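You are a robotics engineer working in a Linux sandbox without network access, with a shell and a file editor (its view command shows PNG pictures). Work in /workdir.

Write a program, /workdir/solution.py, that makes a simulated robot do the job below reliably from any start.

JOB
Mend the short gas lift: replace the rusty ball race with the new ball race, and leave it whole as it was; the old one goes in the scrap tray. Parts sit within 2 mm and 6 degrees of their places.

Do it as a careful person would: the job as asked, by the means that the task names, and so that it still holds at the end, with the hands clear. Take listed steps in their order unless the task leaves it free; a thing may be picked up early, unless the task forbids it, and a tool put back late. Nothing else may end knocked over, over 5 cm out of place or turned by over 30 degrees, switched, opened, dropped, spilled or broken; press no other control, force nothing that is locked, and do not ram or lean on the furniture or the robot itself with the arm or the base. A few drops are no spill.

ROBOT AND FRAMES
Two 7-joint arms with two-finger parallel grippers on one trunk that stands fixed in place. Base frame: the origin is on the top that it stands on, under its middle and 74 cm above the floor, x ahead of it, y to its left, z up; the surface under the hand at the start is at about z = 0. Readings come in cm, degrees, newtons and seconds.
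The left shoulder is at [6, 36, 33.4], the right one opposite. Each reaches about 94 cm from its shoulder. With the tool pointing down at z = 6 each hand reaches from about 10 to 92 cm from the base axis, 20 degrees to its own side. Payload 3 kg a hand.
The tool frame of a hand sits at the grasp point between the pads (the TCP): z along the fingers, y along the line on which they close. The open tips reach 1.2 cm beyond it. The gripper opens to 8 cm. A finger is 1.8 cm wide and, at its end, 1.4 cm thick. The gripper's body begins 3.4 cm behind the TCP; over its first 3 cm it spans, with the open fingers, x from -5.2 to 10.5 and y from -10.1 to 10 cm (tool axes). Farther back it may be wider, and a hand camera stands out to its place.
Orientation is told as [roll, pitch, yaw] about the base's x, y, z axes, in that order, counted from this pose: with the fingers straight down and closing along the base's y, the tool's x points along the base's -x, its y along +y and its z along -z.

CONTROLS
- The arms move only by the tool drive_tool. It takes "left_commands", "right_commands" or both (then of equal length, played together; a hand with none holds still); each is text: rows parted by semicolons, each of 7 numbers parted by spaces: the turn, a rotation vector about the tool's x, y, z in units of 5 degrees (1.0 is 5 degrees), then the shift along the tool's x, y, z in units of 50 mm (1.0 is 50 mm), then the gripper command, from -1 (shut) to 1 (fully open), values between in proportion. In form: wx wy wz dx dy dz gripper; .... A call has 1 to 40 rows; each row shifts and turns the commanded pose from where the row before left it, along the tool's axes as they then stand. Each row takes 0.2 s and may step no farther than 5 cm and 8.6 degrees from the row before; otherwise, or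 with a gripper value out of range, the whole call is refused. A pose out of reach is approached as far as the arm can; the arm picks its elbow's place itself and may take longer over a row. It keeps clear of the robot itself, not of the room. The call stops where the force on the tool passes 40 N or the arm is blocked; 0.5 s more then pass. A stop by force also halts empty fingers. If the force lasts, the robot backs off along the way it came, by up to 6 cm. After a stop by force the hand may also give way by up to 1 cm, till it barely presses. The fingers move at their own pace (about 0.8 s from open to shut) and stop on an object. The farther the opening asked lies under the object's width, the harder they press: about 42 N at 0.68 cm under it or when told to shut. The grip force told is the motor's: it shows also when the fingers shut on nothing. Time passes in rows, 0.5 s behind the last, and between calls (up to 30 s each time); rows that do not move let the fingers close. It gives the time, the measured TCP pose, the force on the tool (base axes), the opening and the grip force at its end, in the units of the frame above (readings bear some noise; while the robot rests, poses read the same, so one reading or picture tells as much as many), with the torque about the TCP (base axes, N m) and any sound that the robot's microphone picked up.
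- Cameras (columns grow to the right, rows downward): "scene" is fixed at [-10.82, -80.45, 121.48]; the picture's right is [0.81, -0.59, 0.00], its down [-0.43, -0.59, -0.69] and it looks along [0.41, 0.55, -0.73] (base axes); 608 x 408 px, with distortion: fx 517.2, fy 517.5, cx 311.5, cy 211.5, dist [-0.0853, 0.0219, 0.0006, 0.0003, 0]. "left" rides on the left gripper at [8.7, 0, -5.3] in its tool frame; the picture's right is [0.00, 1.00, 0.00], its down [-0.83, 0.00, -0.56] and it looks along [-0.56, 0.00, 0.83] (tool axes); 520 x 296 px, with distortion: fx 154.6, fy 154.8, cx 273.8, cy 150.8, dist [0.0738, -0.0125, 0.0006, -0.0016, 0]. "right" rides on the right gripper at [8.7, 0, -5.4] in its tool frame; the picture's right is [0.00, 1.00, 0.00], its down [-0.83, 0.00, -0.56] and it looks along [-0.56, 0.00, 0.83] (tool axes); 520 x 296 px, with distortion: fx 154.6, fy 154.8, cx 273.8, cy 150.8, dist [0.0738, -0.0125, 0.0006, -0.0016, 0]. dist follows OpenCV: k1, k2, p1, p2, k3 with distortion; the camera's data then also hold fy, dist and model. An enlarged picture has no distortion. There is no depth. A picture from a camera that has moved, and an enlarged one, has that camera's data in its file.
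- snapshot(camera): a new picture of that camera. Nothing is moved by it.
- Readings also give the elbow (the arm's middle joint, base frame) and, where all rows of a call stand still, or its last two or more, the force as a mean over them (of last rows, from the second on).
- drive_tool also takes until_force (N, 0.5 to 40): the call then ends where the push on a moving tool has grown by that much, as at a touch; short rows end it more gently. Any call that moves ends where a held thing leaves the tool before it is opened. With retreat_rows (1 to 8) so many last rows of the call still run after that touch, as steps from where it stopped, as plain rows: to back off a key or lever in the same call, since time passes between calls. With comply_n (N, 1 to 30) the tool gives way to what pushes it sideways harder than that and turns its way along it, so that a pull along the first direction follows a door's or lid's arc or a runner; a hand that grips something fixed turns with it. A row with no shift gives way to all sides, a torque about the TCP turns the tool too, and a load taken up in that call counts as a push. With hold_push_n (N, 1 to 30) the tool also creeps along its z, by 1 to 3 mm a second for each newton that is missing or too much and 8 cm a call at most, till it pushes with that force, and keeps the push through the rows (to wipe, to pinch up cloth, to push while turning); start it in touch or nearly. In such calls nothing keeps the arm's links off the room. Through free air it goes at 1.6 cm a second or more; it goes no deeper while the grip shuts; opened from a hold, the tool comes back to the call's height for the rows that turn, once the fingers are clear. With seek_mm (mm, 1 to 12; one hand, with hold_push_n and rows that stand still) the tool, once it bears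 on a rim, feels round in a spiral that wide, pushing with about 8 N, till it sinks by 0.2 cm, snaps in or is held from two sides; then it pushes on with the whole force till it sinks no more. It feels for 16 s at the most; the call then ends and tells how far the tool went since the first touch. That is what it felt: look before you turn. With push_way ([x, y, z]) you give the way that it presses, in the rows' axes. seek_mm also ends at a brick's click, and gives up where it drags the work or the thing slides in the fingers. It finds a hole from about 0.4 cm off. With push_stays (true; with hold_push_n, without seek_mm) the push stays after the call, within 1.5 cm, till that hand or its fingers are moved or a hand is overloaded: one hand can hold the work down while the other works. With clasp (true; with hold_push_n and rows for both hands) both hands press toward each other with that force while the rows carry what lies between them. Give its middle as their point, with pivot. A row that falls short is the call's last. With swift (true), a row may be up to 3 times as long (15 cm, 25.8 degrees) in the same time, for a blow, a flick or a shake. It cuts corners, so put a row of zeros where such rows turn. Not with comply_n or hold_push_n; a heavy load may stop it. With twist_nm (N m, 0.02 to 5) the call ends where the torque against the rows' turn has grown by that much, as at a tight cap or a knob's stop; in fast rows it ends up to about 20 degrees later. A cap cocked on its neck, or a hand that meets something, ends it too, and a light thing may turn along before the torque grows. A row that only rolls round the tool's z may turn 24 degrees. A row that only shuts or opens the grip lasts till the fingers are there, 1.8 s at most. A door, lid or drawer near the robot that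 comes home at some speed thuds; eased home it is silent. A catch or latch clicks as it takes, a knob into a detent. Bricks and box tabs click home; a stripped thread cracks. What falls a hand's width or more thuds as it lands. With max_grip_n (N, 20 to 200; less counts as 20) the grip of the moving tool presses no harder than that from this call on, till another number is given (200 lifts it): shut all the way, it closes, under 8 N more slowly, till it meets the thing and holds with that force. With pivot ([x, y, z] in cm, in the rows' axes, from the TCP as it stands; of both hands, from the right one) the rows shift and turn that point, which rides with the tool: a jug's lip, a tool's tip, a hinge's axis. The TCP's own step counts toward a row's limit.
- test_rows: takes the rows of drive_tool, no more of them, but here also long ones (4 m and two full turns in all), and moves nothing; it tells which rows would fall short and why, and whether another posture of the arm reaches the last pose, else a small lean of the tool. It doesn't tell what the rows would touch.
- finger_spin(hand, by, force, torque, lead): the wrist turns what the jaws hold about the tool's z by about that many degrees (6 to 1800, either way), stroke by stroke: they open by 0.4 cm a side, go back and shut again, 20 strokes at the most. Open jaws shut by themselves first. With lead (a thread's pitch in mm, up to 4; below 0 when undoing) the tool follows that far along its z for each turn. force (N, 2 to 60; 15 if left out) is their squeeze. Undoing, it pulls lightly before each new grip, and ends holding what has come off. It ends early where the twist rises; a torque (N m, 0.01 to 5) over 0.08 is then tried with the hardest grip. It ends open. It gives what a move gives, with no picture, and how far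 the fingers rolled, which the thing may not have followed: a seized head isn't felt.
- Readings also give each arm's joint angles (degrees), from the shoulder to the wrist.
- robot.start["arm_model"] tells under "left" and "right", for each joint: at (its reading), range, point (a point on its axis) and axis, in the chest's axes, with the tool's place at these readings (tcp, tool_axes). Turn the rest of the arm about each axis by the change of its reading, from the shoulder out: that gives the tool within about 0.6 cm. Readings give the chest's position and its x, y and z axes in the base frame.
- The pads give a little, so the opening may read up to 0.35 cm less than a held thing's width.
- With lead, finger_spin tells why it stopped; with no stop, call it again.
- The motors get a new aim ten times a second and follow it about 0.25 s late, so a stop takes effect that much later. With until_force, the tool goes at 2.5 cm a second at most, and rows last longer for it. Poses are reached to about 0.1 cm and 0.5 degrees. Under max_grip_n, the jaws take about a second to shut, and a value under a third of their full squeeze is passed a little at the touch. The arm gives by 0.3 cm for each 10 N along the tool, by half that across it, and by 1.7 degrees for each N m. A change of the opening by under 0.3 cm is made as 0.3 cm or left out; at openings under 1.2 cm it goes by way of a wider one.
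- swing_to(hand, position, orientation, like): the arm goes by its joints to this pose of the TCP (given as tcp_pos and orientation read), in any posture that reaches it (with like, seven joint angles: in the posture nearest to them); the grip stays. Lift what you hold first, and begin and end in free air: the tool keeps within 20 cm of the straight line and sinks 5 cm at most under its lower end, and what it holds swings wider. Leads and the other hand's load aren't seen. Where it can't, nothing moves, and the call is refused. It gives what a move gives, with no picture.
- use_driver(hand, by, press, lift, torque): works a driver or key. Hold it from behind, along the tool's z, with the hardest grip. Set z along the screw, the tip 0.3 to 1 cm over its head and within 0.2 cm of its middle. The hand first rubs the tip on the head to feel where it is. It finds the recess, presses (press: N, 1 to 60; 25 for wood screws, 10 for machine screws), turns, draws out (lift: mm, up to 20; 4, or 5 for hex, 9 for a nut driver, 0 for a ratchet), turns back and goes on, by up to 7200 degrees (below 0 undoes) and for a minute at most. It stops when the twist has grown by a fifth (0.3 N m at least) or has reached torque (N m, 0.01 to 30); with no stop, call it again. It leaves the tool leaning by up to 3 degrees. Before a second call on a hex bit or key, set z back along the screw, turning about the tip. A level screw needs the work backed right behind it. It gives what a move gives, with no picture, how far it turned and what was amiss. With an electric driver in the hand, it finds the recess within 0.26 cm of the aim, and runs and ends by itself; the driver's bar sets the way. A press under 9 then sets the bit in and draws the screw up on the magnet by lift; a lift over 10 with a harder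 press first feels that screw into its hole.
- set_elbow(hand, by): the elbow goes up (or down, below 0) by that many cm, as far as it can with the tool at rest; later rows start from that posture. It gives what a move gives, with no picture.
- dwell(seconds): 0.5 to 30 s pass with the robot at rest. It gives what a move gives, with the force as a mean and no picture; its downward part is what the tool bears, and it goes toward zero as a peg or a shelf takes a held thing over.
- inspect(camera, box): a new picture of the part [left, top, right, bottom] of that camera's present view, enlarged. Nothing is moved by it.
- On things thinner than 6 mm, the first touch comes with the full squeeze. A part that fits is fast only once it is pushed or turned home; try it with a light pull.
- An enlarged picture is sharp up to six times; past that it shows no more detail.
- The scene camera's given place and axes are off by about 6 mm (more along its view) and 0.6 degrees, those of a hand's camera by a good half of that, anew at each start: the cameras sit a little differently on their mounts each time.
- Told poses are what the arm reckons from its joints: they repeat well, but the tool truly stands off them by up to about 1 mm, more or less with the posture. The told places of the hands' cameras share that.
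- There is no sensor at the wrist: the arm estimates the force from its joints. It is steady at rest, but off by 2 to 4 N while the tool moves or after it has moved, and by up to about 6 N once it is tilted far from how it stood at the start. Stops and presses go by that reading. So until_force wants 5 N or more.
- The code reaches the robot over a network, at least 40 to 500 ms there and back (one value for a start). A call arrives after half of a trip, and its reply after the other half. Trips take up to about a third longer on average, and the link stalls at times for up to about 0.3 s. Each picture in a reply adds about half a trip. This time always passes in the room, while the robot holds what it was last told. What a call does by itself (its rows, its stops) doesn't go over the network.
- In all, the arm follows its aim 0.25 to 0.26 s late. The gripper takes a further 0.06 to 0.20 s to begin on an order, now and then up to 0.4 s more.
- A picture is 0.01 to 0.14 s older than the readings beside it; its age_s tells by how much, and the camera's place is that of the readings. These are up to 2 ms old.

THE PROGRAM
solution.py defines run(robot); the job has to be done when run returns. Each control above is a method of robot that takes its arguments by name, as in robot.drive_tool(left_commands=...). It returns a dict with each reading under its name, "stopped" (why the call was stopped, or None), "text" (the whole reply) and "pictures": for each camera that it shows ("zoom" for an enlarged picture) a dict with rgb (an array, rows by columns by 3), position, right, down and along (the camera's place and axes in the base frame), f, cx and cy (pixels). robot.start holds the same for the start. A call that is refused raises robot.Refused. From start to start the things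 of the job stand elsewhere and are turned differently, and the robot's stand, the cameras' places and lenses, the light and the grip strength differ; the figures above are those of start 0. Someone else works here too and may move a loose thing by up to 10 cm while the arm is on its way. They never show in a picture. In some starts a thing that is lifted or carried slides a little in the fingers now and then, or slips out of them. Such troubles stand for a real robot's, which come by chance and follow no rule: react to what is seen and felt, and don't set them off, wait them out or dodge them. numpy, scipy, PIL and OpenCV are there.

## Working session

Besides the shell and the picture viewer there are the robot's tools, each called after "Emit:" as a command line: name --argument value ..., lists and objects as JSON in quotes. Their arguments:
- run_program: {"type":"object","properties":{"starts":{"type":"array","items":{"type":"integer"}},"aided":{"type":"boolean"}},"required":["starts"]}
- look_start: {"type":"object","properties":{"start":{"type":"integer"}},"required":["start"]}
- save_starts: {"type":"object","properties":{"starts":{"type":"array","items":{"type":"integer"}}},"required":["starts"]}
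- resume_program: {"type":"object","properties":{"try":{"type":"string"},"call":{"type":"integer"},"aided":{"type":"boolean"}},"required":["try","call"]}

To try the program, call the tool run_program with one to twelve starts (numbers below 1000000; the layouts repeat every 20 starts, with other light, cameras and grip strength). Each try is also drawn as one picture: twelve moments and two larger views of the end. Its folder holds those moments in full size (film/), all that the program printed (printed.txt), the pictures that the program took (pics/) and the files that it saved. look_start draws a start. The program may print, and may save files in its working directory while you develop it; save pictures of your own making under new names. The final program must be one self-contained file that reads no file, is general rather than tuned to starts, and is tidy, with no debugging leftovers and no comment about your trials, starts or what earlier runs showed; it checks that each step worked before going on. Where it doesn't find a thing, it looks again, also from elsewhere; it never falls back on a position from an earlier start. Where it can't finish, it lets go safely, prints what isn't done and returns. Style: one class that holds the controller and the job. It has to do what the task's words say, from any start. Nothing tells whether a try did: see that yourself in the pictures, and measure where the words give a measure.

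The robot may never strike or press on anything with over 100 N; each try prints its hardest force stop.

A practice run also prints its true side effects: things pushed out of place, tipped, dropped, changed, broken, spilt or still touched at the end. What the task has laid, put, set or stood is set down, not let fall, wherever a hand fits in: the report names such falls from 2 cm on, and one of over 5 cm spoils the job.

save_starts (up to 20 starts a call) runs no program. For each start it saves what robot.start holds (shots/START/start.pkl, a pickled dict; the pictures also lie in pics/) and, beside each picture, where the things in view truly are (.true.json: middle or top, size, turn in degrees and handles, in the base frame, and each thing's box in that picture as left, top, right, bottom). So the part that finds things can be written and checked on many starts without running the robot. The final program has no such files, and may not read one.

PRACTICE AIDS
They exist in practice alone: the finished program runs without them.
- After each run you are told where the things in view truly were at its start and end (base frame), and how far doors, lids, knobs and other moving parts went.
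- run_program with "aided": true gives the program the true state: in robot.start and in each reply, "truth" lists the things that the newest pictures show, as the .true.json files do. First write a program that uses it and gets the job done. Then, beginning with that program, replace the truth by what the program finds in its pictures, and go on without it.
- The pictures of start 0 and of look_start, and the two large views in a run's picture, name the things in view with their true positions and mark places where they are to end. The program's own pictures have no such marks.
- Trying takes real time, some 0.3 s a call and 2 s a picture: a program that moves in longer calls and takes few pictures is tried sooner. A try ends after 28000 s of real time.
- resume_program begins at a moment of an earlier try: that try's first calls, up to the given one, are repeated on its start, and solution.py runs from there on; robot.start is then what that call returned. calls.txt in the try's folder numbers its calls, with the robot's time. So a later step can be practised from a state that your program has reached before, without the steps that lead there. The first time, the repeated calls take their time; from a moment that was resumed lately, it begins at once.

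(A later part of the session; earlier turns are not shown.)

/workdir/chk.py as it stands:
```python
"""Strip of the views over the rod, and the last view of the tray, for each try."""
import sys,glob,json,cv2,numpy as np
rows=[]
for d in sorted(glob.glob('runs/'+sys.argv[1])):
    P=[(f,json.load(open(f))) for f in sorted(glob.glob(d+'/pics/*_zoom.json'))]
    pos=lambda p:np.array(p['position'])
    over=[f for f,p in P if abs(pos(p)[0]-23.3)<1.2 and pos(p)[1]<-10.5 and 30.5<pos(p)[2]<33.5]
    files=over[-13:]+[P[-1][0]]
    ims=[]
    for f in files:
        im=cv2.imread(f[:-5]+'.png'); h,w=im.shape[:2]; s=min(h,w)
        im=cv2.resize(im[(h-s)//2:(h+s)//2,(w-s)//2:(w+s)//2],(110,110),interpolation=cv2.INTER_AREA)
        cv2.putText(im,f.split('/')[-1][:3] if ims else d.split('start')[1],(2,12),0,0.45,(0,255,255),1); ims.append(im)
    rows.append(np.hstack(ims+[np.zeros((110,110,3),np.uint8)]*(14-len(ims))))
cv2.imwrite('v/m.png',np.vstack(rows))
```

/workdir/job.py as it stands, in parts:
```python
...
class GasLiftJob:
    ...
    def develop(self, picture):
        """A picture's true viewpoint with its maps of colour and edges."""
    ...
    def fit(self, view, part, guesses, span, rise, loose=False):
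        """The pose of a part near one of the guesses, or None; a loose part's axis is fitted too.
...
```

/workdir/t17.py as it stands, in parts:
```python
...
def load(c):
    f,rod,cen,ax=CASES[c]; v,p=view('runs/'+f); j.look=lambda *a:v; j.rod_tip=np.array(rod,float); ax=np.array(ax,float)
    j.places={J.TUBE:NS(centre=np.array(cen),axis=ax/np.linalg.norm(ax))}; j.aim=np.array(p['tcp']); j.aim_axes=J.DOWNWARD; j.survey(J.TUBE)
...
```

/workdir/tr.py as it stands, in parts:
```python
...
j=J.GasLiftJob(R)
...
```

View /workdir/v/m.png

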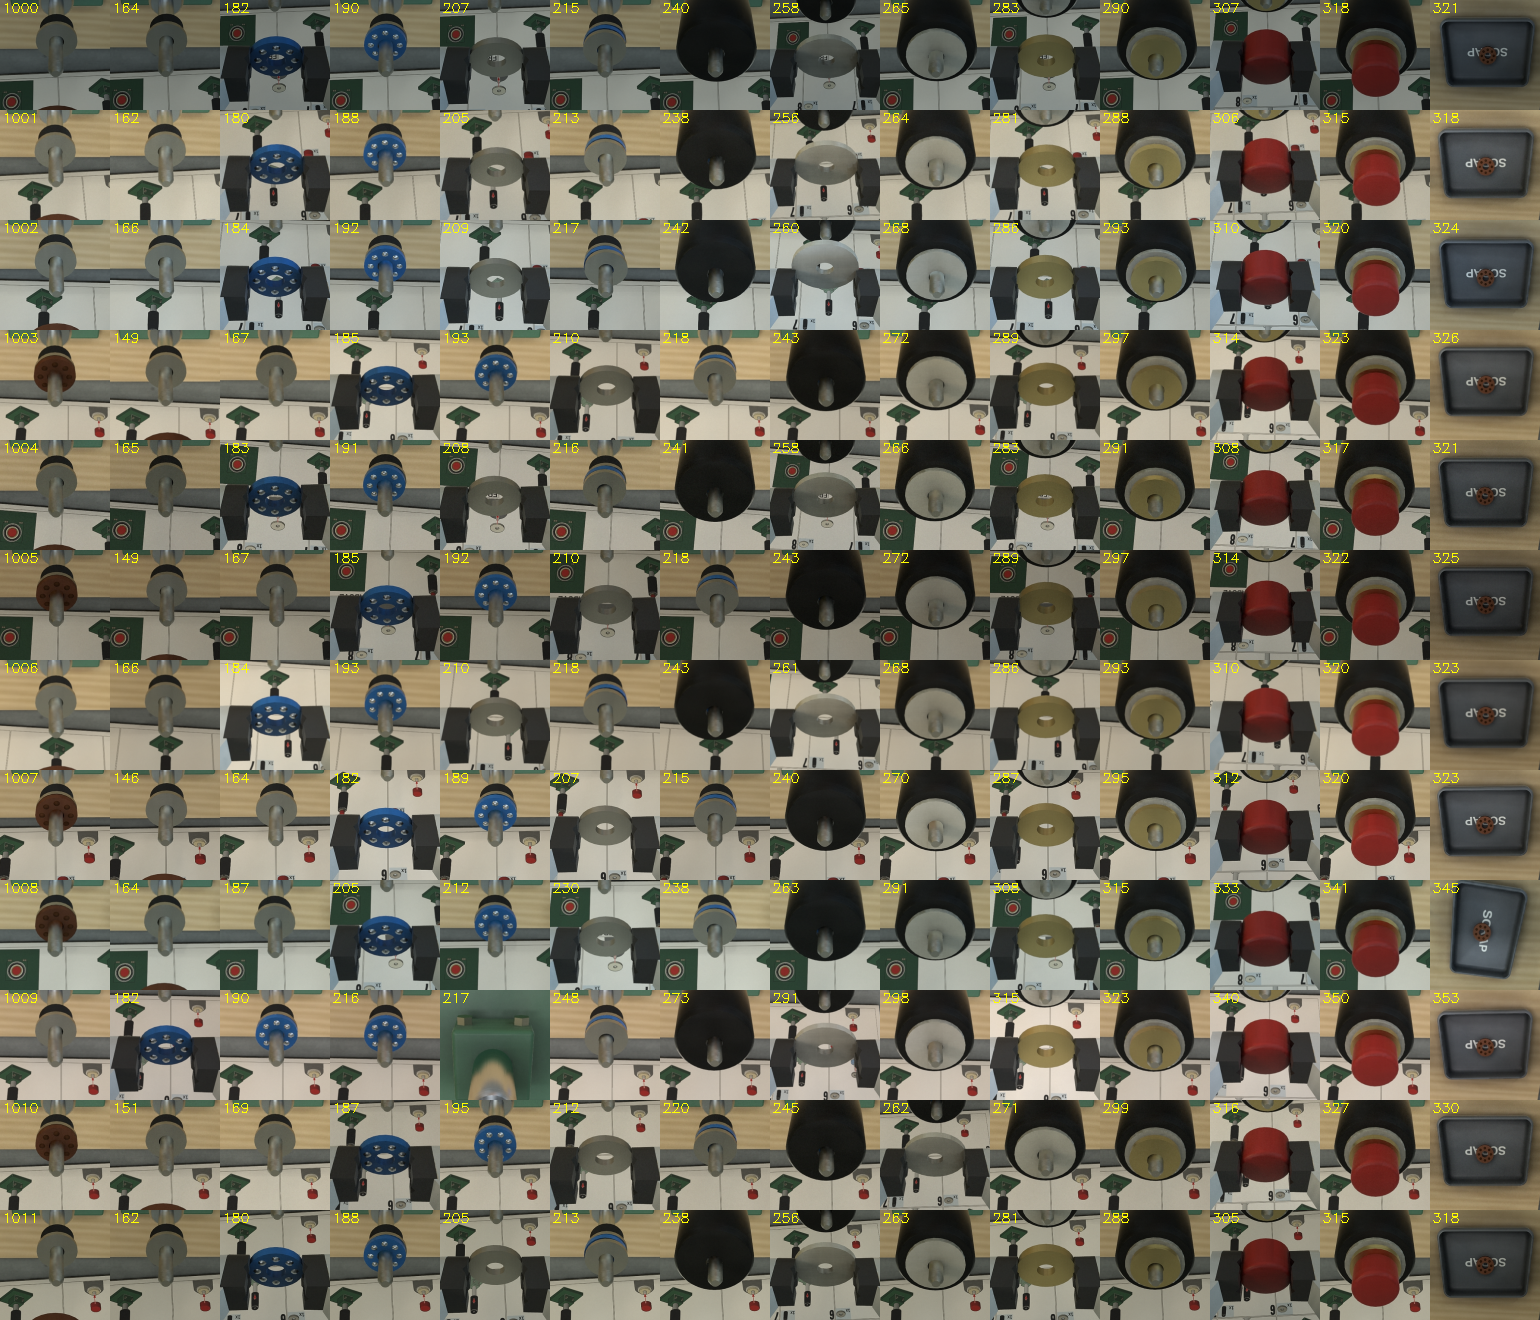

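Emit:
run_program --starts '[2012,2013,2014,2015,2016,2017,2018,2019,31428,57734,86415,424243]'

```text
start 2012: the program ran to its end; ended at 399 s after 282 calls; force stops 0; side effects: none; picture: runs/045_start2012/film.png
truly, at the start (base frame, cm): new ball race middle [24.0, -9.0, 2.0], turned -90.0 degrees; outer tube middle [32.0, -22.0, 15.5], turned -90.0 degrees; nylon washer middle [32.0, -22.0, 20.6], turned -90.0 degrees; end washer middle [32.0, -22.0, 21.0], turned -90.0 degrees; retaining cap middle [32.0, -22.0, 22.0], turned -90.0 degrees; lift scrap top [35.0, 0.0, 1.3], turned -90.0 degrees; gas lift leaflet middle [60.1, -28.5, 13.3], turned -94.0 degrees
truly, at the end (base frame, cm): outer tube middle [32.0, -21.9, 15.5], turned -90.0 degrees; nylon washer middle [32.0, -22.0, 20.6], turned -90.0 degrees; end washer middle [32.0, -22.0, 21.0], turned -90.0 degrees; retaining cap middle [32.0, -22.0, 22.0], turned -90.0 degrees; rusty ball race middle [35.5, -0.1, 1.6], turned -90.0 degrees; lift scrap top [35.0, 0.0, 1.3], turned -90.0 degrees; scrap tray middle [35.0, 0.0, 2.2], turned -90.0 degrees
Done: find the lift, the new race and the tray.
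Done: take the lift apart.
Done: put the rusty race in the scrap tray.
Done: put the lift together with the new race.
Done: press the cap home.
Done: check that the rusty race is still in the tray.

start 2013: the program ran to its end; ended at 447 s after 287 calls; force stops 0; side effects: none; picture: runs/045_start2013/film.png
truly, at the start (base frame, cm): new ball race middle [24.0, -9.0, 2.0], turned -90.0 degrees; outer tube middle [32.0, -22.0, 15.5], turned -90.0 degrees; nylon washer middle [32.0, -22.0, 20.6], turned -90.0 degrees; end washer middle [32.0, -22.0, 21.0], turned -90.0 degrees; retaining cap middle [32.0, -22.0, 22.0], turned -90.0 degrees; lift scrap top [35.0, 0.0, 1.3], turned -90.0 degrees
truly, at the end (base frame, cm): outer tube middle [32.1, -22.0, 15.5], turned -90.0 degrees; nylon washer middle [32.0, -22.0, 20.6], turned -56.0 degrees; end washer middle [32.0, -22.0, 21.0], turned -90.0 degrees; retaining cap middle [32.0, -22.0, 22.0], turned -90.0 degrees; rusty ball race middle [35.5, 0.0, 1.6], turned -68.0 degrees; lift scrap top [35.0, 0.0, 1.3], turned -90.0 degrees; scrap tray middle [35.0, 0.0, 2.2], turned -90.0 degrees
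Done: find the lift, the new race and the tray.
Done: take the lift apart.
Done: put the rusty race in the scrap tray.
Done: put the lift together with the new race.
Done: press the cap home.
Done: check that the rusty race is still in the tray.

start 2014: the program ran to its end; ended at 444 s after 283 calls; force stops 0; side effects: none; picture: runs/045_start2014/film.png
truly, at the start (base frame, cm): new ball race middle [24.0, 1.0, 2.0], turned -90.0 degrees; outer tube middle [32.0, -12.0, 15.5], turned -90.0 degrees; nylon washer middle [32.0, -12.0, 20.6], turned -90.0 degrees; end washer middle [32.0, -12.0, 21.0], turned -90.0 degrees; retaining cap middle [32.0, -12.0, 22.0], turned -90.0 degrees; lift scrap top [32.9, 4.1, 1.3], turned -98.0 degrees
truly, at the end (base frame, cm): new ball race middle [32.0, -12.0, 19.6], turned -90.0 degrees; outer tube middle [32.0, -12.0, 15.5], turned -90.0 degrees; nylon washer middle [32.0, -12.1, 20.6], turned -87.0 degrees; end washer middle [32.0, -12.0, 21.0], turned -90.0 degrees; retaining cap middle [32.0, -12.0, 22.0], turned -90.0 degrees; rusty ball race middle [32.6, 4.1, 1.6], turned -90.0 degrees; lift scrap top [32.9, 4.1, 1.3], turned -98.0 degrees; scrap tray middle [32.9, 4.1, 2.2], turned -98.0 degrees; clamped gas spring middle [32.0, -12.0, 11.6], turned -90.0 degrees; teal t-shirt middle [14.2, -88.0, 5.1], its own corners (two of the hem, then the upper outer ends) [[16.9, -78.4, 0.2], [15.0, -83.2, 0.1], [4.6, -78.3, 1.3], [9.5, -79.9, 0.5]], the middle of its top edge [14.4, -91.5, 9.0], 12% lying open
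Done: find the lift, the new race and the tray.
Done: take the lift apart.
Done: put the rusty race in the scrap tray.
Done: put the lift together with the new race.
Done: press the cap home.
Done: check that the rusty race is still in the tray.

start 2015: the program ran to its end; ended at 507 s after 295 calls; force stops 0; side effects: none; picture: runs/045_start2015/film.png
truly, at the start (base frame, cm): new ball race middle [24.0, -4.0, 2.0], turned -90.0 degrees; outer tube middle [32.0, -17.0, 15.5], turned -90.0 degrees; nylon washer middle [32.0, -17.0, 20.6], turned -90.0 degrees; end washer middle [32.0, -17.0, 21.0], turned -90.0 degrees; retaining cap middle [32.0, -17.0, 22.0], turned -90.0 degrees; lift scrap top [24.9, 5.7, 1.3], turned 81.0 degrees; gas lift leaflet middle [58.8, -20.0, 13.3], turned -92.0 degrees; clamped gas spring middle [32.0, -17.0, 11.6], turned -90.0 degrees
truly, at the end (base frame, cm): outer tube middle [32.1, -17.0, 15.5], turned -90.0 degrees; rusty ball race middle [25.4, 5.7, 1.6], turned -90.0 degrees; lift scrap top [24.9, 5.7, 1.3], turned 81.0 degrees; scrap tray middle [24.9, 5.7, 2.2], turned 81.0 degrees; teal t-shirt middle [14.2, -93.0, 5.1], its own corners (two of the hem, then the upper outer ends) [[16.9, -83.4, 0.2], [15.1, -88.2, 0.1], [4.6, -83.3, 1.3], [9.5, -84.9, 0.5]], the middle of its top edge [14.5, -96.5, 9.0], 12% lying open
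Done: find the lift, the new race and the tray.
Done: take the lift apart.
Done: put the rusty race in the scrap tray.
Done: put the lift together with the new race.
Done: press the cap home.
Done: check that the rusty race is still in the tray.

start 2016: the program ran to its end; ended at 603 s after 314 calls; force stops 0; side effects: none; picture: runs/045_start2016/film.png
truly, at the start (base frame, cm): new ball race middle [24.0, -9.0, 2.0], turned -90.0 degrees; outer tube middle [32.0, -22.0, 15.5], turned -90.0 degrees; nylon washer middle [32.0, -22.0, 20.6], turned -90.0 degrees; end washer middle [32.0, -22.0, 21.0], turned -90.0 degrees; retaining cap middle [32.0, -22.0, 22.0], turned -90.0 degrees; lift scrap top [35.0, 0.0, 1.3], turned -90.0 degrees; gas lift leaflet middle [57.7, -17.4, 13.3], turned -89.0 degrees; scrap tray middle [35.0, 0.0, 2.2], turned -90.0 degrees
truly, at the end (base frame, cm): outer tube middle [32.0, -22.0, 15.5], turned -86.0 degrees; nylon washer middle [32.0, -22.0, 20.6], turned -21.0 degrees; end washer middle [32.0, -22.0, 21.0], turned -90.0 degrees; retaining cap middle [32.0, -22.0, 22.0], turned -90.0 degrees; rusty ball race middle [35.6, 0.0, 1.6], turned -84.0 degrees; lift scrap top [35.0, 0.0, 1.3], turned -90.0 degrees; scrap tray middle [35.0, 0.0, 2.2], turned -90.0 degrees
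Done: find the lift, the new race and the tray.
Done: take the lift apart.
Done: put the rusty race in the scrap tray.
The upper thrust washer has slipped out of the fingers.
Done: put the lift together with the new race.
Done: press the cap home.
Done: check that the rusty race is still in the tray.

start 2017: the program ran to its end; ended at 438 s after 301 calls; force stops 0; side effects: none; picture: runs/045_start2017/film.png
truly, at the start (base frame, cm): new ball race middle [24.0, -9.0, 2.0], turned -90.0 degrees; outer tube middle [32.0, -22.0, 15.5], turned -90.0 degrees; nylon washer middle [32.0, -22.0, 20.6], turned -90.0 degrees; end washer middle [32.0, -22.0, 21.0], turned -90.0 degrees; retaining cap middle [32.0, -22.0, 22.0], turned -90.0 degrees; lift scrap top [35.0, 0.0, 1.3], turned -90.0 degrees
truly, at the end (base frame, cm): outer tube middle [32.0, -22.1, 15.5], turned -90.0 degrees; rusty ball race middle [34.5, 0.0, 1.6], turned -90.0 degrees; lift scrap top [35.0, 0.0, 1.3], turned -90.0 degrees; scrap tray middle [35.0, 0.0, 2.2], turned -90.0 degrees
Done: find the lift, the new race and the tray.
Done: take the lift apart.
Done: put the rusty race in the scrap tray.
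Done: put the lift together with the new race.
Done: press the cap home.
Done: check that the rusty race is still in the tray.

start 2018: the program ran to its end; ended at 534 s after 334 calls; force stops 0; side effects: none; picture: runs/045_start2018/film.png
truly, at the start (base frame, cm): new ball race middle [24.0, -9.0, 2.0], turned -90.0 degrees; outer tube middle [32.0, -22.0, 15.5], turned -90.0 degrees; nylon washer middle [32.0, -22.0, 20.6], turned -90.0 degrees; end washer middle [32.0, -22.0, 21.0], turned -90.0 degrees; retaining cap middle [32.0, -22.0, 22.0], turned -90.0 degrees; lift scrap top [35.0, 0.0, 1.3], turned -90.0 degrees
truly, at the end (base frame, cm): rusty ball race middle [35.4, -0.1, 1.6], turned -100.0 degrees; lift scrap top [35.0, 0.0, 1.3], turned -90.0 degrees; scrap tray middle [35.0, 0.0, 2.2], turned -90.0 degrees
Done: find the lift, the new race and the tray.
The outer tube has slipped out of the fingers.
The outer tube has slipped out of the fingers.
Done: take the lift apart.
Done: put the rusty race in the scrap tray.
Done: put the lift together with the new race.
Done: press the cap home.
Done: check that the rusty race is still in the tray.

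start 2019: the program ran to its end; ended at 414 s after 280 calls; force stops 0; side effects: none; picture: runs/045_start2019/film.png
truly, at the start (base frame, cm): new ball race middle [24.0, -9.0, 2.0], turned -90.0 degrees; outer tube middle [32.0, -22.0, 15.5], turned -90.0 degrees; nylon washer middle [32.0, -22.0, 20.6], turned -90.0 degrees; end washer middle [32.0, -22.0, 21.0], turned -90.0 degrees; retaining cap middle [32.0, -22.0, 22.0], turned -90.0 degrees; lift scrap top [22.2, 0.7, 1.3], turned 111.0 degrees
truly, at the end (base frame, cm): outer tube middle [32.1, -22.0, 15.5], turned -90.0 degrees; rusty ball race middle [22.5, 0.8, 1.6], turned -90.0 degrees; lift scrap top [22.2, 0.7, 1.3], turned 111.0 degrees; scrap tray middle [22.2, 0.7, 2.2], turned 111.0 degrees
Done: find the lift, the new race and the tray.
The end washer has slipped out of the fingers.
Done: take the lift apart.
Done: put the rusty race in the scrap tray.
Done: put the lift together with the new race.
Done: press the cap home.
Done: check that the rusty race is still in the tray.

start 31428: the program ran to its end; ended at 468 s after 304 calls; force stops 0; side effects: none; picture: runs/045_start31428/film.png
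truly, at the start (base frame, cm): new ball race middle [24.0, -9.0, 2.0], turned -90.0 degrees; outer tube middle [32.0, -22.0, 15.5], turned -90.0 degrees; nylon washer middle [32.0, -22.0, 20.6], turned -90.0 degrees; end washer middle [32.0, -22.0, 21.0], turned -90.0 degrees; retaining cap middle [32.0, -22.0, 22.0], turned -90.0 degrees; lift scrap top [26.8, 0.0, 1.3], turned -8.0 degrees
truly, at the end (base frame, cm): new ball race middle [32.0, -22.0, 19.6], turned -90.0 degrees; outer tube middle [32.1, -22.0, 15.5], turned -93.0 degrees; nylon washer middle [32.0, -22.0, 20.6], turned -122.0 degrees; end washer middle [32.0, -22.0, 21.0], turned -90.0 degrees; retaining cap middle [32.0, -22.0, 22.0], turned -90.0 degrees; rusty ball race middle [26.8, -0.4, 1.6], turned -165.0 degrees; lift scrap top [26.8, 0.0, 1.3], turned -8.0 degrees; scrap tray middle [26.8, 0.0, 2.2], turned -8.0 degrees
Done: find the lift, the new race and the tray.
Done: take the lift apart.
Done: put the rusty race in the scrap tray.
Done: put the lift together with the new race.
Done: press the cap home.
Done: check that the rusty race is still in the tray.

start 57734: the program ran to its end; ended at 406 s after 285 calls; force stops 0; side effects: none; picture: runs/045_start57734/film.png
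truly, at the start (base frame, cm): new ball race middle [24.0, 1.0, 2.0], turned -90.0 degrees; outer tube middle [32.0, -12.0, 15.5], turned -90.0 degrees; nylon washer middle [32.0, -12.0, 20.6], turned -90.0 degrees; end washer middle [32.0, -12.0, 21.0], turned -90.0 degrees; retaining cap middle [32.0, -12.0, 22.0], turned -90.0 degrees; lift scrap top [32.9, 4.1, 1.3], turned -98.0 degrees
truly, at the end (base frame, cm): rusty ball race middle [33.4, 4.0, 1.6], turned -90.0 degrees; lift scrap top [32.9, 4.1, 1.3], turned -98.0 degrees; scrap tray middle [32.9, 4.1, 2.2], turned -98.0 degrees; clamped gas spring middle [32.0, -12.0, 11.6], turned -90.0 degrees; teal t-shirt middle [14.2, -88.0, 5.1], its own corners (two of the hem, then the upper outer ends) [[16.9, -78.4, 0.2], [15.0, -83.2, 0.1], [4.6, -78.3, 1.3], [9.5, -79.9, 0.5]], the middle of its top edge [14.5, -91.5, 9.0], 12% lying open
Done: find the lift, the new race and the tray.
Done: take the lift apart.
Done: put the rusty race in the scrap tray.
Done: put the lift together with the new race.
Done: press the cap home.
Done: check that the rusty race is still in the tray.

start 86415: the program ran to its end; ended at 417 s after 293 calls; force stops 0; side effects: none; picture: runs/045_start86415/film.png
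truly, at the start (base frame, cm): new ball race middle [24.0, -4.0, 2.0], turned -90.0 degrees; outer tube middle [32.0, -17.0, 15.5], turned -90.0 degrees; nylon washer middle [32.0, -17.0, 20.6], turned -90.0 degrees; end washer middle [32.0, -17.0, 21.0], turned -90.0 degrees; retaining cap middle [32.0, -17.0, 22.0], turned -90.0 degrees; lift scrap top [24.9, 5.7, 1.3], turned 81.0 degrees; gas lift leaflet middle [58.8, -20.0, 13.3], turned -92.0 degrees
truly, at the end (base frame, cm): outer tube middle [32.0, -17.0, 15.5], turned -90.0 degrees; nylon washer middle [32.0, -17.0, 20.6], turned -66.0 degrees; end washer middle [32.0, -17.0, 21.0], turned -90.0 degrees; retaining cap middle [32.0, -17.0, 22.0], turned -75.0 degrees; rusty ball race middle [25.9, 6.3, 1.6], turned -89.0 degrees; lift scrap top [24.9, 5.7, 1.3], turned 81.0 degrees; scrap tray middle [24.9, 5.7, 2.2], turned 81.0 degrees; teal t-shirt middle [14.2, -93.0, 5.1], its own corners (two of the hem, then the upper outer ends) [[16.9, -83.4, 0.2], [15.1, -88.2, 0.1], [4.6, -83.3, 1.3], [9.5, -84.9, 0.5]], the middle of its top edge [14.5, -96.5, 9.0], 12% lying open
Done: find the lift, the new race and the tray.
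Done: take the lift apart.
Done: put the rusty race in the scrap tray.
Done: put the lift together with the new race.
Done: press the cap home.
Done: check that the rusty race is still in the tray.

start 424243: the program ran to its end; ended at 432 s after 284 calls; force stops 0; side effects: none; picture: runs/045_start424243/film.png
truly, at the start (base frame, cm): new ball race middle [24.0, -9.0, 2.0], turned -90.0 degrees; outer tube middle [32.0, -22.0, 15.5], turned -90.0 degrees; nylon washer middle [32.0, -22.0, 20.6], turned -90.0 degrees; end washer middle [32.0, -22.0, 21.0], turned -90.0 degrees; retaining cap middle [32.0, -22.0, 22.0], turned -90.0 degrees; lift scrap top [35.0, 0.0, 1.3], turned -90.0 degrees; scrap tray middle [35.0, 0.0, 2.2], turned -90.0 degrees; gas lift leaflet middle [59.7, -30.1, 13.3], turned -93.0 degrees
truly, at the end (base frame, cm): outer tube middle [32.1, -22.0, 15.5], turned -90.0 degrees; nylon washer middle [32.0, -22.0, 20.6], turned -120.0 degrees; end washer middle [32.0, -22.0, 21.0], turned -90.0 degrees; retaining cap middle [32.0, -22.0, 22.0], turned -100.0 degrees; rusty ball race middle [35.5, -0.2, 1.6], turned -90.0 degrees; lift scrap top [35.0, -0.3, 1.3], turned -90.0 degrees; scrap tray middle [35.0, -0.3, 2.2], turned -90.0 degrees
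Done: find the lift, the new race and the tray.
The retaining cap has slipped out of the fingers.
Done: take the lift apart.
Done: put the rusty race in the scrap tray.
Done: put the lift together with the new race.
Done: press the cap home.
Done: check that the rusty race is still in the tray.
```

```bash
cd /workdir && sed -i 's/pos(p)\[1\]<-10.5/pos(p)[1]<-10.5/' chk.py && python chk.py '045*'
```

```text
(no output)
```

View /workdir/v/m.png

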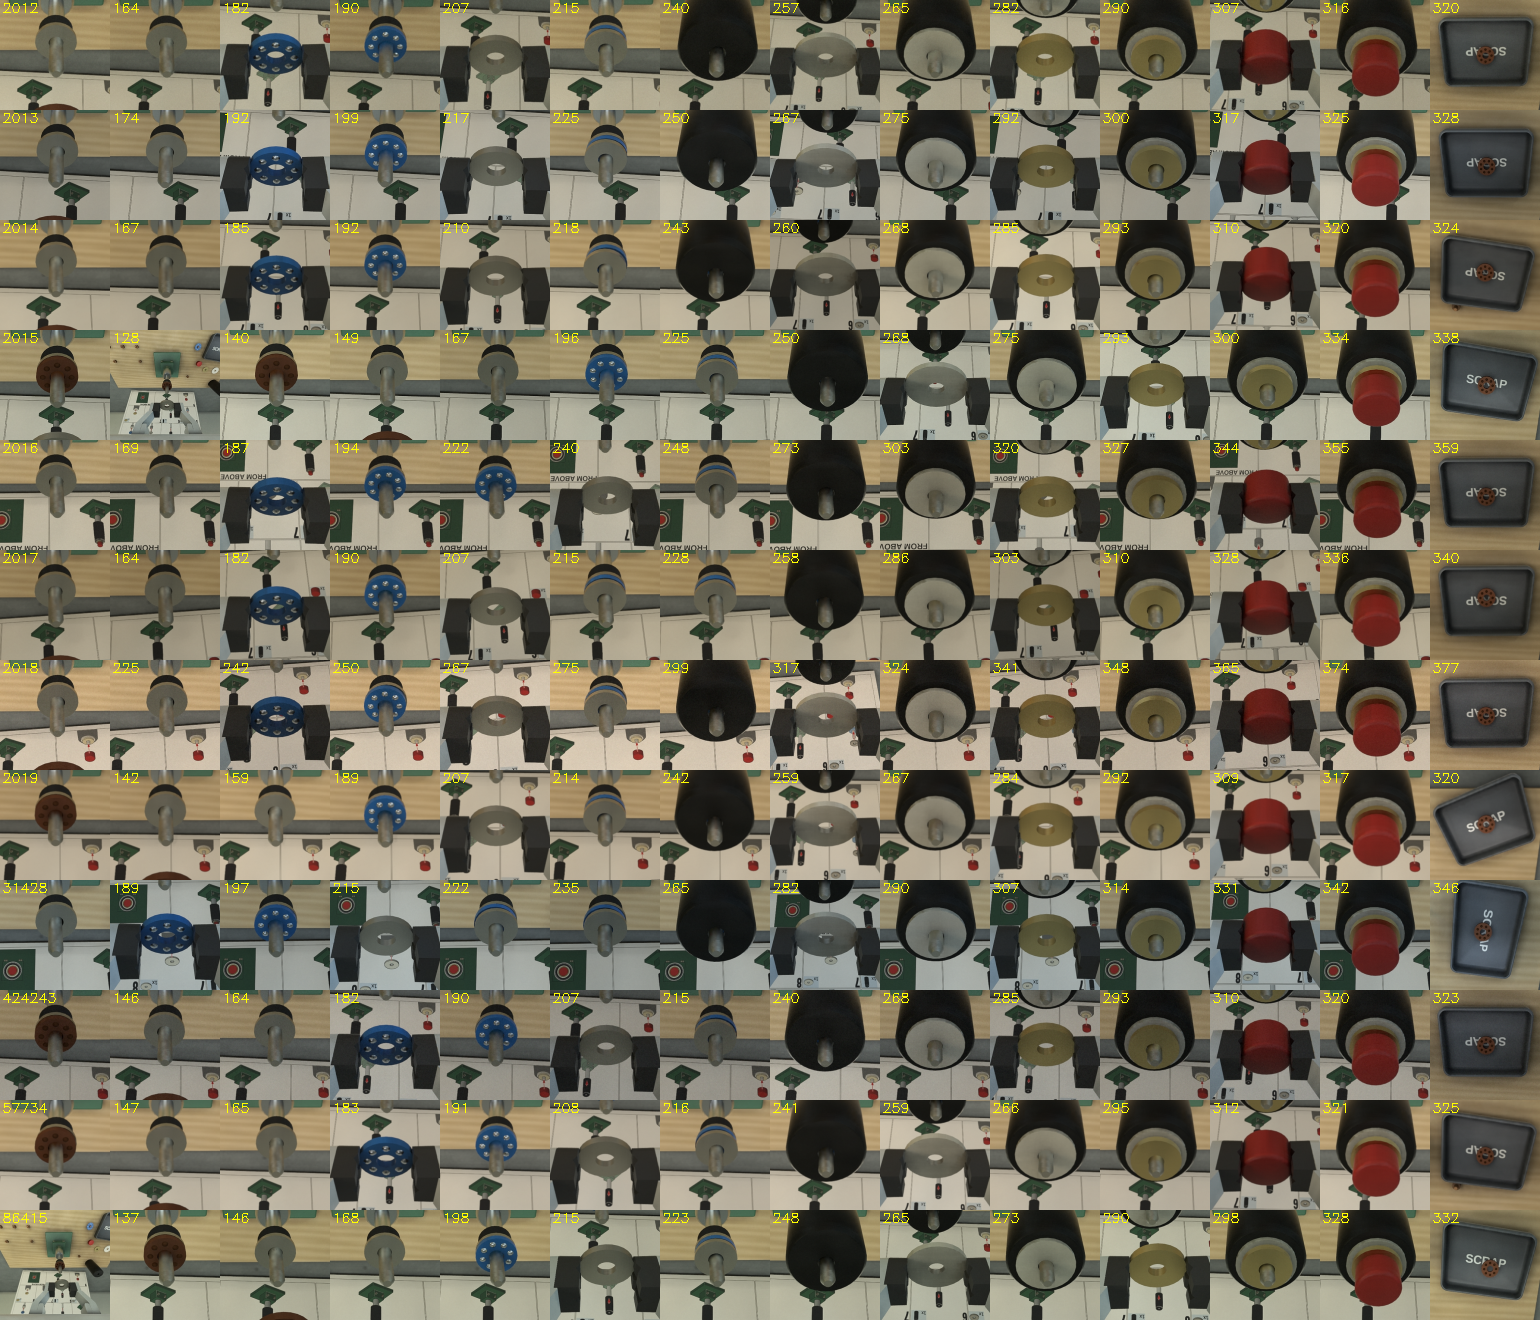

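```bash
cd /workdir && cat > chk2.py <<'E'
"""Cap and tube before and after, from each try's own pictures."""
import sys,glob,json,cv2,numpy as np,job as J
from tr import j
np.set_printoptions(suppress=True,precision=2)
def view(f):
    p=json.load(open(f)); p={k:np.array(v) if isinstance(v,list) else v for k,v in p.items()}
    p['rgb']=cv2.imread(f[:-5]+'.png')[:,:,::-1].copy(); return j.develop(p),p
for d in sorted(glob.glob('runs/044*')+glob.glob('runs/045*')):
    P=[(f,json.load(open(f))) for f in sorted(glob.glob(d+'/pics/*_zoom.json'))]
    over=[f for f,p in P if abs(p['position'][0]-23.3)<1.6 and p['position'][1]<-10 and 30<p['position'][2]<34]
    out=[]
    for f in (over[0],over[-1]):
        v,p=view(f); c=np.array([32,round(p['position'][1]/5+0.4)*5-2,22.0])
        a=j.fit(v,J.CAP,[(c,J.UP)],1.2,1.2); b=j.fit(v,J.CAP,[(a.centre,J.UP)],0.5,0.5,True)
        out.append((a.centre,b.axis))
    print(d[9:].ljust(12),'cap moved by',out[1][0]-out[0][0],'cm; axis by %.1f deg'%np.degrees(np.arccos(min(1,out[0][1]@out[1][1]))))
E
python chk2.py; cat job.py dbg.py > solution.py
```

```text
start1000    cap moved by [-0.01 -0.    0.03] cm; axis by 0.7 deg
start1001    cap moved by [-0.02 -0.01  0.03] cm; axis by 0.1 deg
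start1002    cap moved by [-0.01 -0.03 -0.  ] cm; axis by 0.2 deg
start1003    cap moved by [0.02 0.   0.03] cm; axis by 0.3 deg
start1004    cap moved by [ 0.01 -0.   -0.01] cm; axis by 0.2 deg
start1005    cap moved by [-0.02 -0.    0.03] cm; axis by 0.1 deg
start1006    cap moved by [-0.01  0.02  0.03] cm; axis by 0.4 deg
start1007    cap moved by [-0.   -0.04  0.02] cm; axis by 0.1 deg
start1008    cap moved by [ 0.03 -0.01  0.01] cm; axis by 0.5 deg
start1009    cap moved by [ 0.03 -0.01  0.02] cm; axis by 0.3 deg
start1010    cap moved by [-0.03 -0.02  0.07] cm; axis by 0.3 deg
start1011    cap moved by [0.02 0.   0.  ] cm; axis by 0.5 deg
start2012    cap moved by [-0.01 -0.02 -0.01] cm; axis by 0.4 deg
start2013    cap moved by [-0.06  0.01  0.02] cm; axis by 0.7 deg
start2014    cap moved by [ 0.01 -0.03  0.01] cm; axis by 0.2 deg
start2015    cap moved by [-0.01 -0.01  0.04] cm; axis by 0.5 deg
start2016    cap moved by [-0.02  0.02  0.01] cm; axis by 0.4 deg
start2017    cap moved by [-0.    0.05  0.01] cm; axis by 0.3 deg
start2018    cap moved by [ 0.03 -0.02  0.01] cm; axis by 0.2 deg
start2019    cap moved by [-0.01  0.01  0.04] cm; axis by 0.6 deg
start31428   cap moved by [-0.02 -0.01  0.04] cm; axis by 0.3 deg
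start424243  cap moved by [-0.02 -0.03  0.01] cm; axis by 0.3 deg
start57734   cap moved by [-0.01 -0.04  0.03] cm; axis by 0.7 deg
start86415   cap moved by [-0.02  0.03  0.02] cm; axis by 0.3 deg
```

Emit:
run_program --starts '[1001,1009,1011,2016,2018,2019]' --aided true

```text
start 1001: the program ran to its end; ended at 409 s after 283 calls; force stops 0; side effects: none; picture: runs/046_start1001/film.png
truly, at the start (base frame, cm): new ball race middle [24.0, -9.0, 2.0], turned -90.0 degrees; outer tube middle [32.0, -22.0, 15.5], turned -90.0 degrees; nylon washer middle [32.0, -22.0, 20.6], turned -90.0 degrees; end washer middle [32.0, -22.0, 21.0], turned -90.0 degrees; retaining cap middle [32.0, -22.0, 22.0], turned -90.0 degrees; lift scrap top [35.0, 0.0, 1.3], turned -90.0 degrees; gas lift leaflet middle [59.5, -26.7, 13.3], turned -86.0 degrees
truly, at the end (base frame, cm): outer tube middle [32.1, -22.0, 15.5], turned -90.0 degrees; nylon washer middle [32.0, -22.0, 20.6], turned -74.0 degrees; end washer middle [32.0, -21.9, 21.0], turned -86.0 degrees; retaining cap middle [32.0, -22.0, 22.0], turned -90.0 degrees; rusty ball race middle [35.5, 0.2, 1.6], turned -90.0 degrees; lift scrap top [35.0, 0.3, 1.3], turned -90.0 degrees; scrap tray middle [35.0, 0.3, 2.2], turned -90.0 degrees

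start 1009: the program ran to its end; ended at 439 s after 283 calls; force stops 0; side effects: none; picture: runs/046_start1009/film.png
truly, at the start (base frame, cm): new ball race middle [24.0, -9.0, 2.0], turned -90.0 degrees; outer tube middle [32.0, -22.0, 15.5], turned -90.0 degrees; nylon washer middle [32.0, -22.0, 20.6], turned -90.0 degrees; end washer middle [32.0, -22.0, 21.0], turned -90.0 degrees; retaining cap middle [32.0, -22.0, 22.0], turned -90.0 degrees; lift scrap top [35.0, 0.0, 1.3], turned -90.0 degrees; clamped gas spring middle [32.0, -22.0, 11.6], turned -90.0 degrees; gas lift leaflet middle [60.1, -31.1, 13.3], turned -91.0 degrees
truly, at the end (base frame, cm): outer tube middle [32.0, -22.0, 15.5], turned -90.0 degrees; nylon washer middle [32.0, -22.0, 20.6], turned -90.0 degrees; end washer middle [32.0, -22.0, 21.0], turned -90.0 degrees; retaining cap middle [32.0, -22.0, 22.0], turned -90.0 degrees; rusty ball race middle [35.5, 0.0, 1.6], turned -125.0 degrees; lift scrap top [35.0, 0.0, 1.3], turned -90.0 degrees; scrap tray middle [35.0, 0.0, 2.2], turned -90.0 degrees

start 1011: the program ran to its end; ended at 397 s after 282 calls; force stops 0; side effects: none; picture: runs/046_start1011/film.png
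truly, at the start (base frame, cm): new ball race middle [24.0, -9.0, 2.0], turned -90.0 degrees; outer tube middle [32.0, -22.0, 15.5], turned -90.0 degrees; nylon washer middle [32.0, -22.0, 20.6], turned -90.0 degrees; end washer middle [32.0, -22.0, 21.0], turned -90.0 degrees; retaining cap middle [32.0, -22.0, 22.0], turned -90.0 degrees; lift scrap top [35.0, 0.0, 1.3], turned -90.0 degrees
truly, at the end (base frame, cm): outer tube middle [32.1, -22.1, 15.5], turned -90.0 degrees; rusty ball race middle [35.4, 0.0, 1.6], turned -91.0 degrees; lift scrap top [35.0, 0.0, 1.3], turned -90.0 degrees; scrap tray middle [35.0, 0.0, 2.2], turned -90.0 degrees

start 2016: the program ran to its end; ended at 596 s after 307 calls; force stops 0; side effects: none; picture: runs/046_start2016/film.png
truly, at the start (base frame, cm): new ball race middle [24.0, -9.0, 2.0], turned -90.0 degrees; outer tube middle [32.0, -22.0, 15.5], turned -90.0 degrees; nylon washer middle [32.0, -22.0, 20.6], turned -90.0 degrees; end washer middle [32.0, -22.0, 21.0], turned -90.0 degrees; retaining cap middle [32.0, -22.0, 22.0], turned -90.0 degrees; lift scrap top [35.0, 0.0, 1.3], turned -90.0 degrees; gas lift leaflet middle [57.7, -17.4, 13.3], turned -89.0 degrees; scrap tray middle [35.0, 0.0, 2.2], turned -90.0 degrees
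truly, at the end (base frame, cm): outer tube middle [32.1, -22.0, 15.5], turned -90.0 degrees; nylon washer middle [32.0, -22.0, 20.6], turned -135.0 degrees; end washer middle [32.0, -22.0, 21.0], turned -90.0 degrees; retaining cap middle [32.0, -22.0, 22.0], turned -90.0 degrees; rusty ball race middle [35.5, 0.0, 1.6], turned -89.0 degrees; lift scrap top [35.0, 0.0, 1.3], turned -90.0 degrees; scrap tray middle [35.0, 0.0, 2.2], turned -90.0 degrees

start 2018: the program ran to its end; ended at 476 s after 310 calls; force stops 0; side effects: none; picture: runs/046_start2018/film.png
truly, at the start (base frame, cm): new ball race middle [24.0, -9.0, 2.0], turned -90.0 degrees; outer tube middle [32.0, -22.0, 15.5], turned -90.0 degrees; nylon washer middle [32.0, -22.0, 20.6], turned -90.0 degrees; end washer middle [32.0, -22.0, 21.0], turned -90.0 degrees; retaining cap middle [32.0, -22.0, 22.0], turned -90.0 degrees; lift scrap top [35.0, 0.0, 1.3], turned -90.0 degrees
truly, at the end (base frame, cm): rusty ball race middle [35.4, -0.1, 1.6], turned -91.0 degrees; lift scrap top [35.0, 0.0, 1.3], turned -90.0 degrees; scrap tray middle [35.0, 0.0, 2.2], turned -90.0 degrees

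start 2019: the program ran to its end; ended at 437 s after 305 calls; force stops 0; side effects: none; picture: runs/046_start2019/film.png
truly, at the start (base frame, cm): new ball race middle [24.0, -9.0, 2.0], turned -90.0 degrees; outer tube middle [32.0, -22.0, 15.5], turned -90.0 degrees; nylon washer middle [32.0, -22.0, 20.6], turned -90.0 degrees; end washer middle [32.0, -22.0, 21.0], turned -90.0 degrees; retaining cap middle [32.0, -22.0, 22.0], turned -90.0 degrees; lift scrap top [22.2, 0.7, 1.3], turned 111.0 degrees
truly, at the end (base frame, cm): outer tube middle [32.0, -22.0, 15.5], turned -98.0 degrees; end washer middle [42.8, -23.7, 2.2], turned -10.0 degrees
```

```bash
cd /workdir && cp job.py solution.py && md5sum solution.py && for d in runs/046_*; do echo "== $d"; grep -v '^$' $d/printed.txt | grep -B4 "slipped out" | cut -c1-190; grep -E "^Stopping|^Not done" $d/printed.txt; done
```

```text
4069d5ec09d5321c07fda8760107edf6  solution.py
== runs/046_start1001
t=52.9   fit v016 nylon washer [ 31.99 -21.89  20.66]  merit 1.46 met 0.78 ERR [-0.01  0.01  0.06] tilt 0
t=55.9 #46 swing [22.45, 2.01, 26.55] [0.1, -0.1, 0.0] F [0.6, 0.1, -0.1] w 2.67 q 61 -25 3 155 2 50 63  
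t=59.3 #47 drive [22.49, 1.98, 4.96] [0.1, -0.1, 0.0] F [-0.2, 0.2, 0.1] w 0.0 q 62 13 2 158 -3 9 66  stopped in row 15 (left hand): the held thing left the tool; the commanded pose is now t
t=60.1 #48 drive [22.48, 2.01, 4.96] [0.1, -0.1, 0.0] F [-0.1, 0.4, 0.0] w 0.0 q 62 13 1 158 -3 9 66  
The end washer has slipped out of the fingers.
== runs/046_start1009
== runs/046_start1011
== runs/046_start2016
== runs/046_start2018
t=303.8 #202 drive [41.02, 17.01, 9.17] [-0.1, 0.1, -0.2] F [-0.5, 0.6, 1.7] w 4.8 q 28 6 0 156 0 18 28  
t=305.1 #203 drive [40.96, 17.03, 11.1] [-0.1, 0.1, -0.2] F [-1.1, 1.6, -2.4] w 4.8 q 28 2 0 157 0 21 28  
t=307.6 #204 drive [40.95, 17.03, 34.4] [-0.1, 0.1, -0.2] F [-0.4, 0.0, 0.1] w 1.82 q 29 -27 0 144 0 63 28  stopped in row 8 (left hand): the held thing left the tool; the commanded pose is 
t=308.5 #205 drive [40.94, 17.03, 34.37] [-0.1, 0.1, -0.2] F [-0.5, 0.0, 0.3] w 0.0 q 29 -27 0 144 0 63 28  
The outer tube has slipped out of the fingers.
== runs/046_start2019
t=388.1 #261 drive [32.09, -21.89, 22.85] [0.0, -0.2, 0.0] F [1.1, 0.4, -0.1] w 0.77 q 64 21 2 106 -1 53 67 {'until_force': 15} TOUCH
t=388.9 #262 drive [32.09, -21.89, 22.85] [0.0, -0.2, 0.0] F [1.3, 2.9, 0.4] w 0.77 q 64 21 3 106 -1 53 67  
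t=390.2 #263 drive [31.98, -22.01, 24.92] [-0.1, -0.3, 0.0] F [0.4, -0.7, 0.0] w 0.0 q 63 20 3 105 -1 56 67  stopped in row 3 (left hand): the held thing left the tool; the commanded pose is
t=391.0 #264 drive [31.98, -22.01, 24.91] [0.0, -0.2, 0.0] F [0.4, -0.9, -0.1] w 0.0 q 63 20 3 105 -1 56 67  
The end washer has slipped out of the fingers.
Stopping: the end washer was not found.
Not done: put the lift together with the new race.
Not done: press the cap home.
Not done: check that the rusty race is still in the tray.
```

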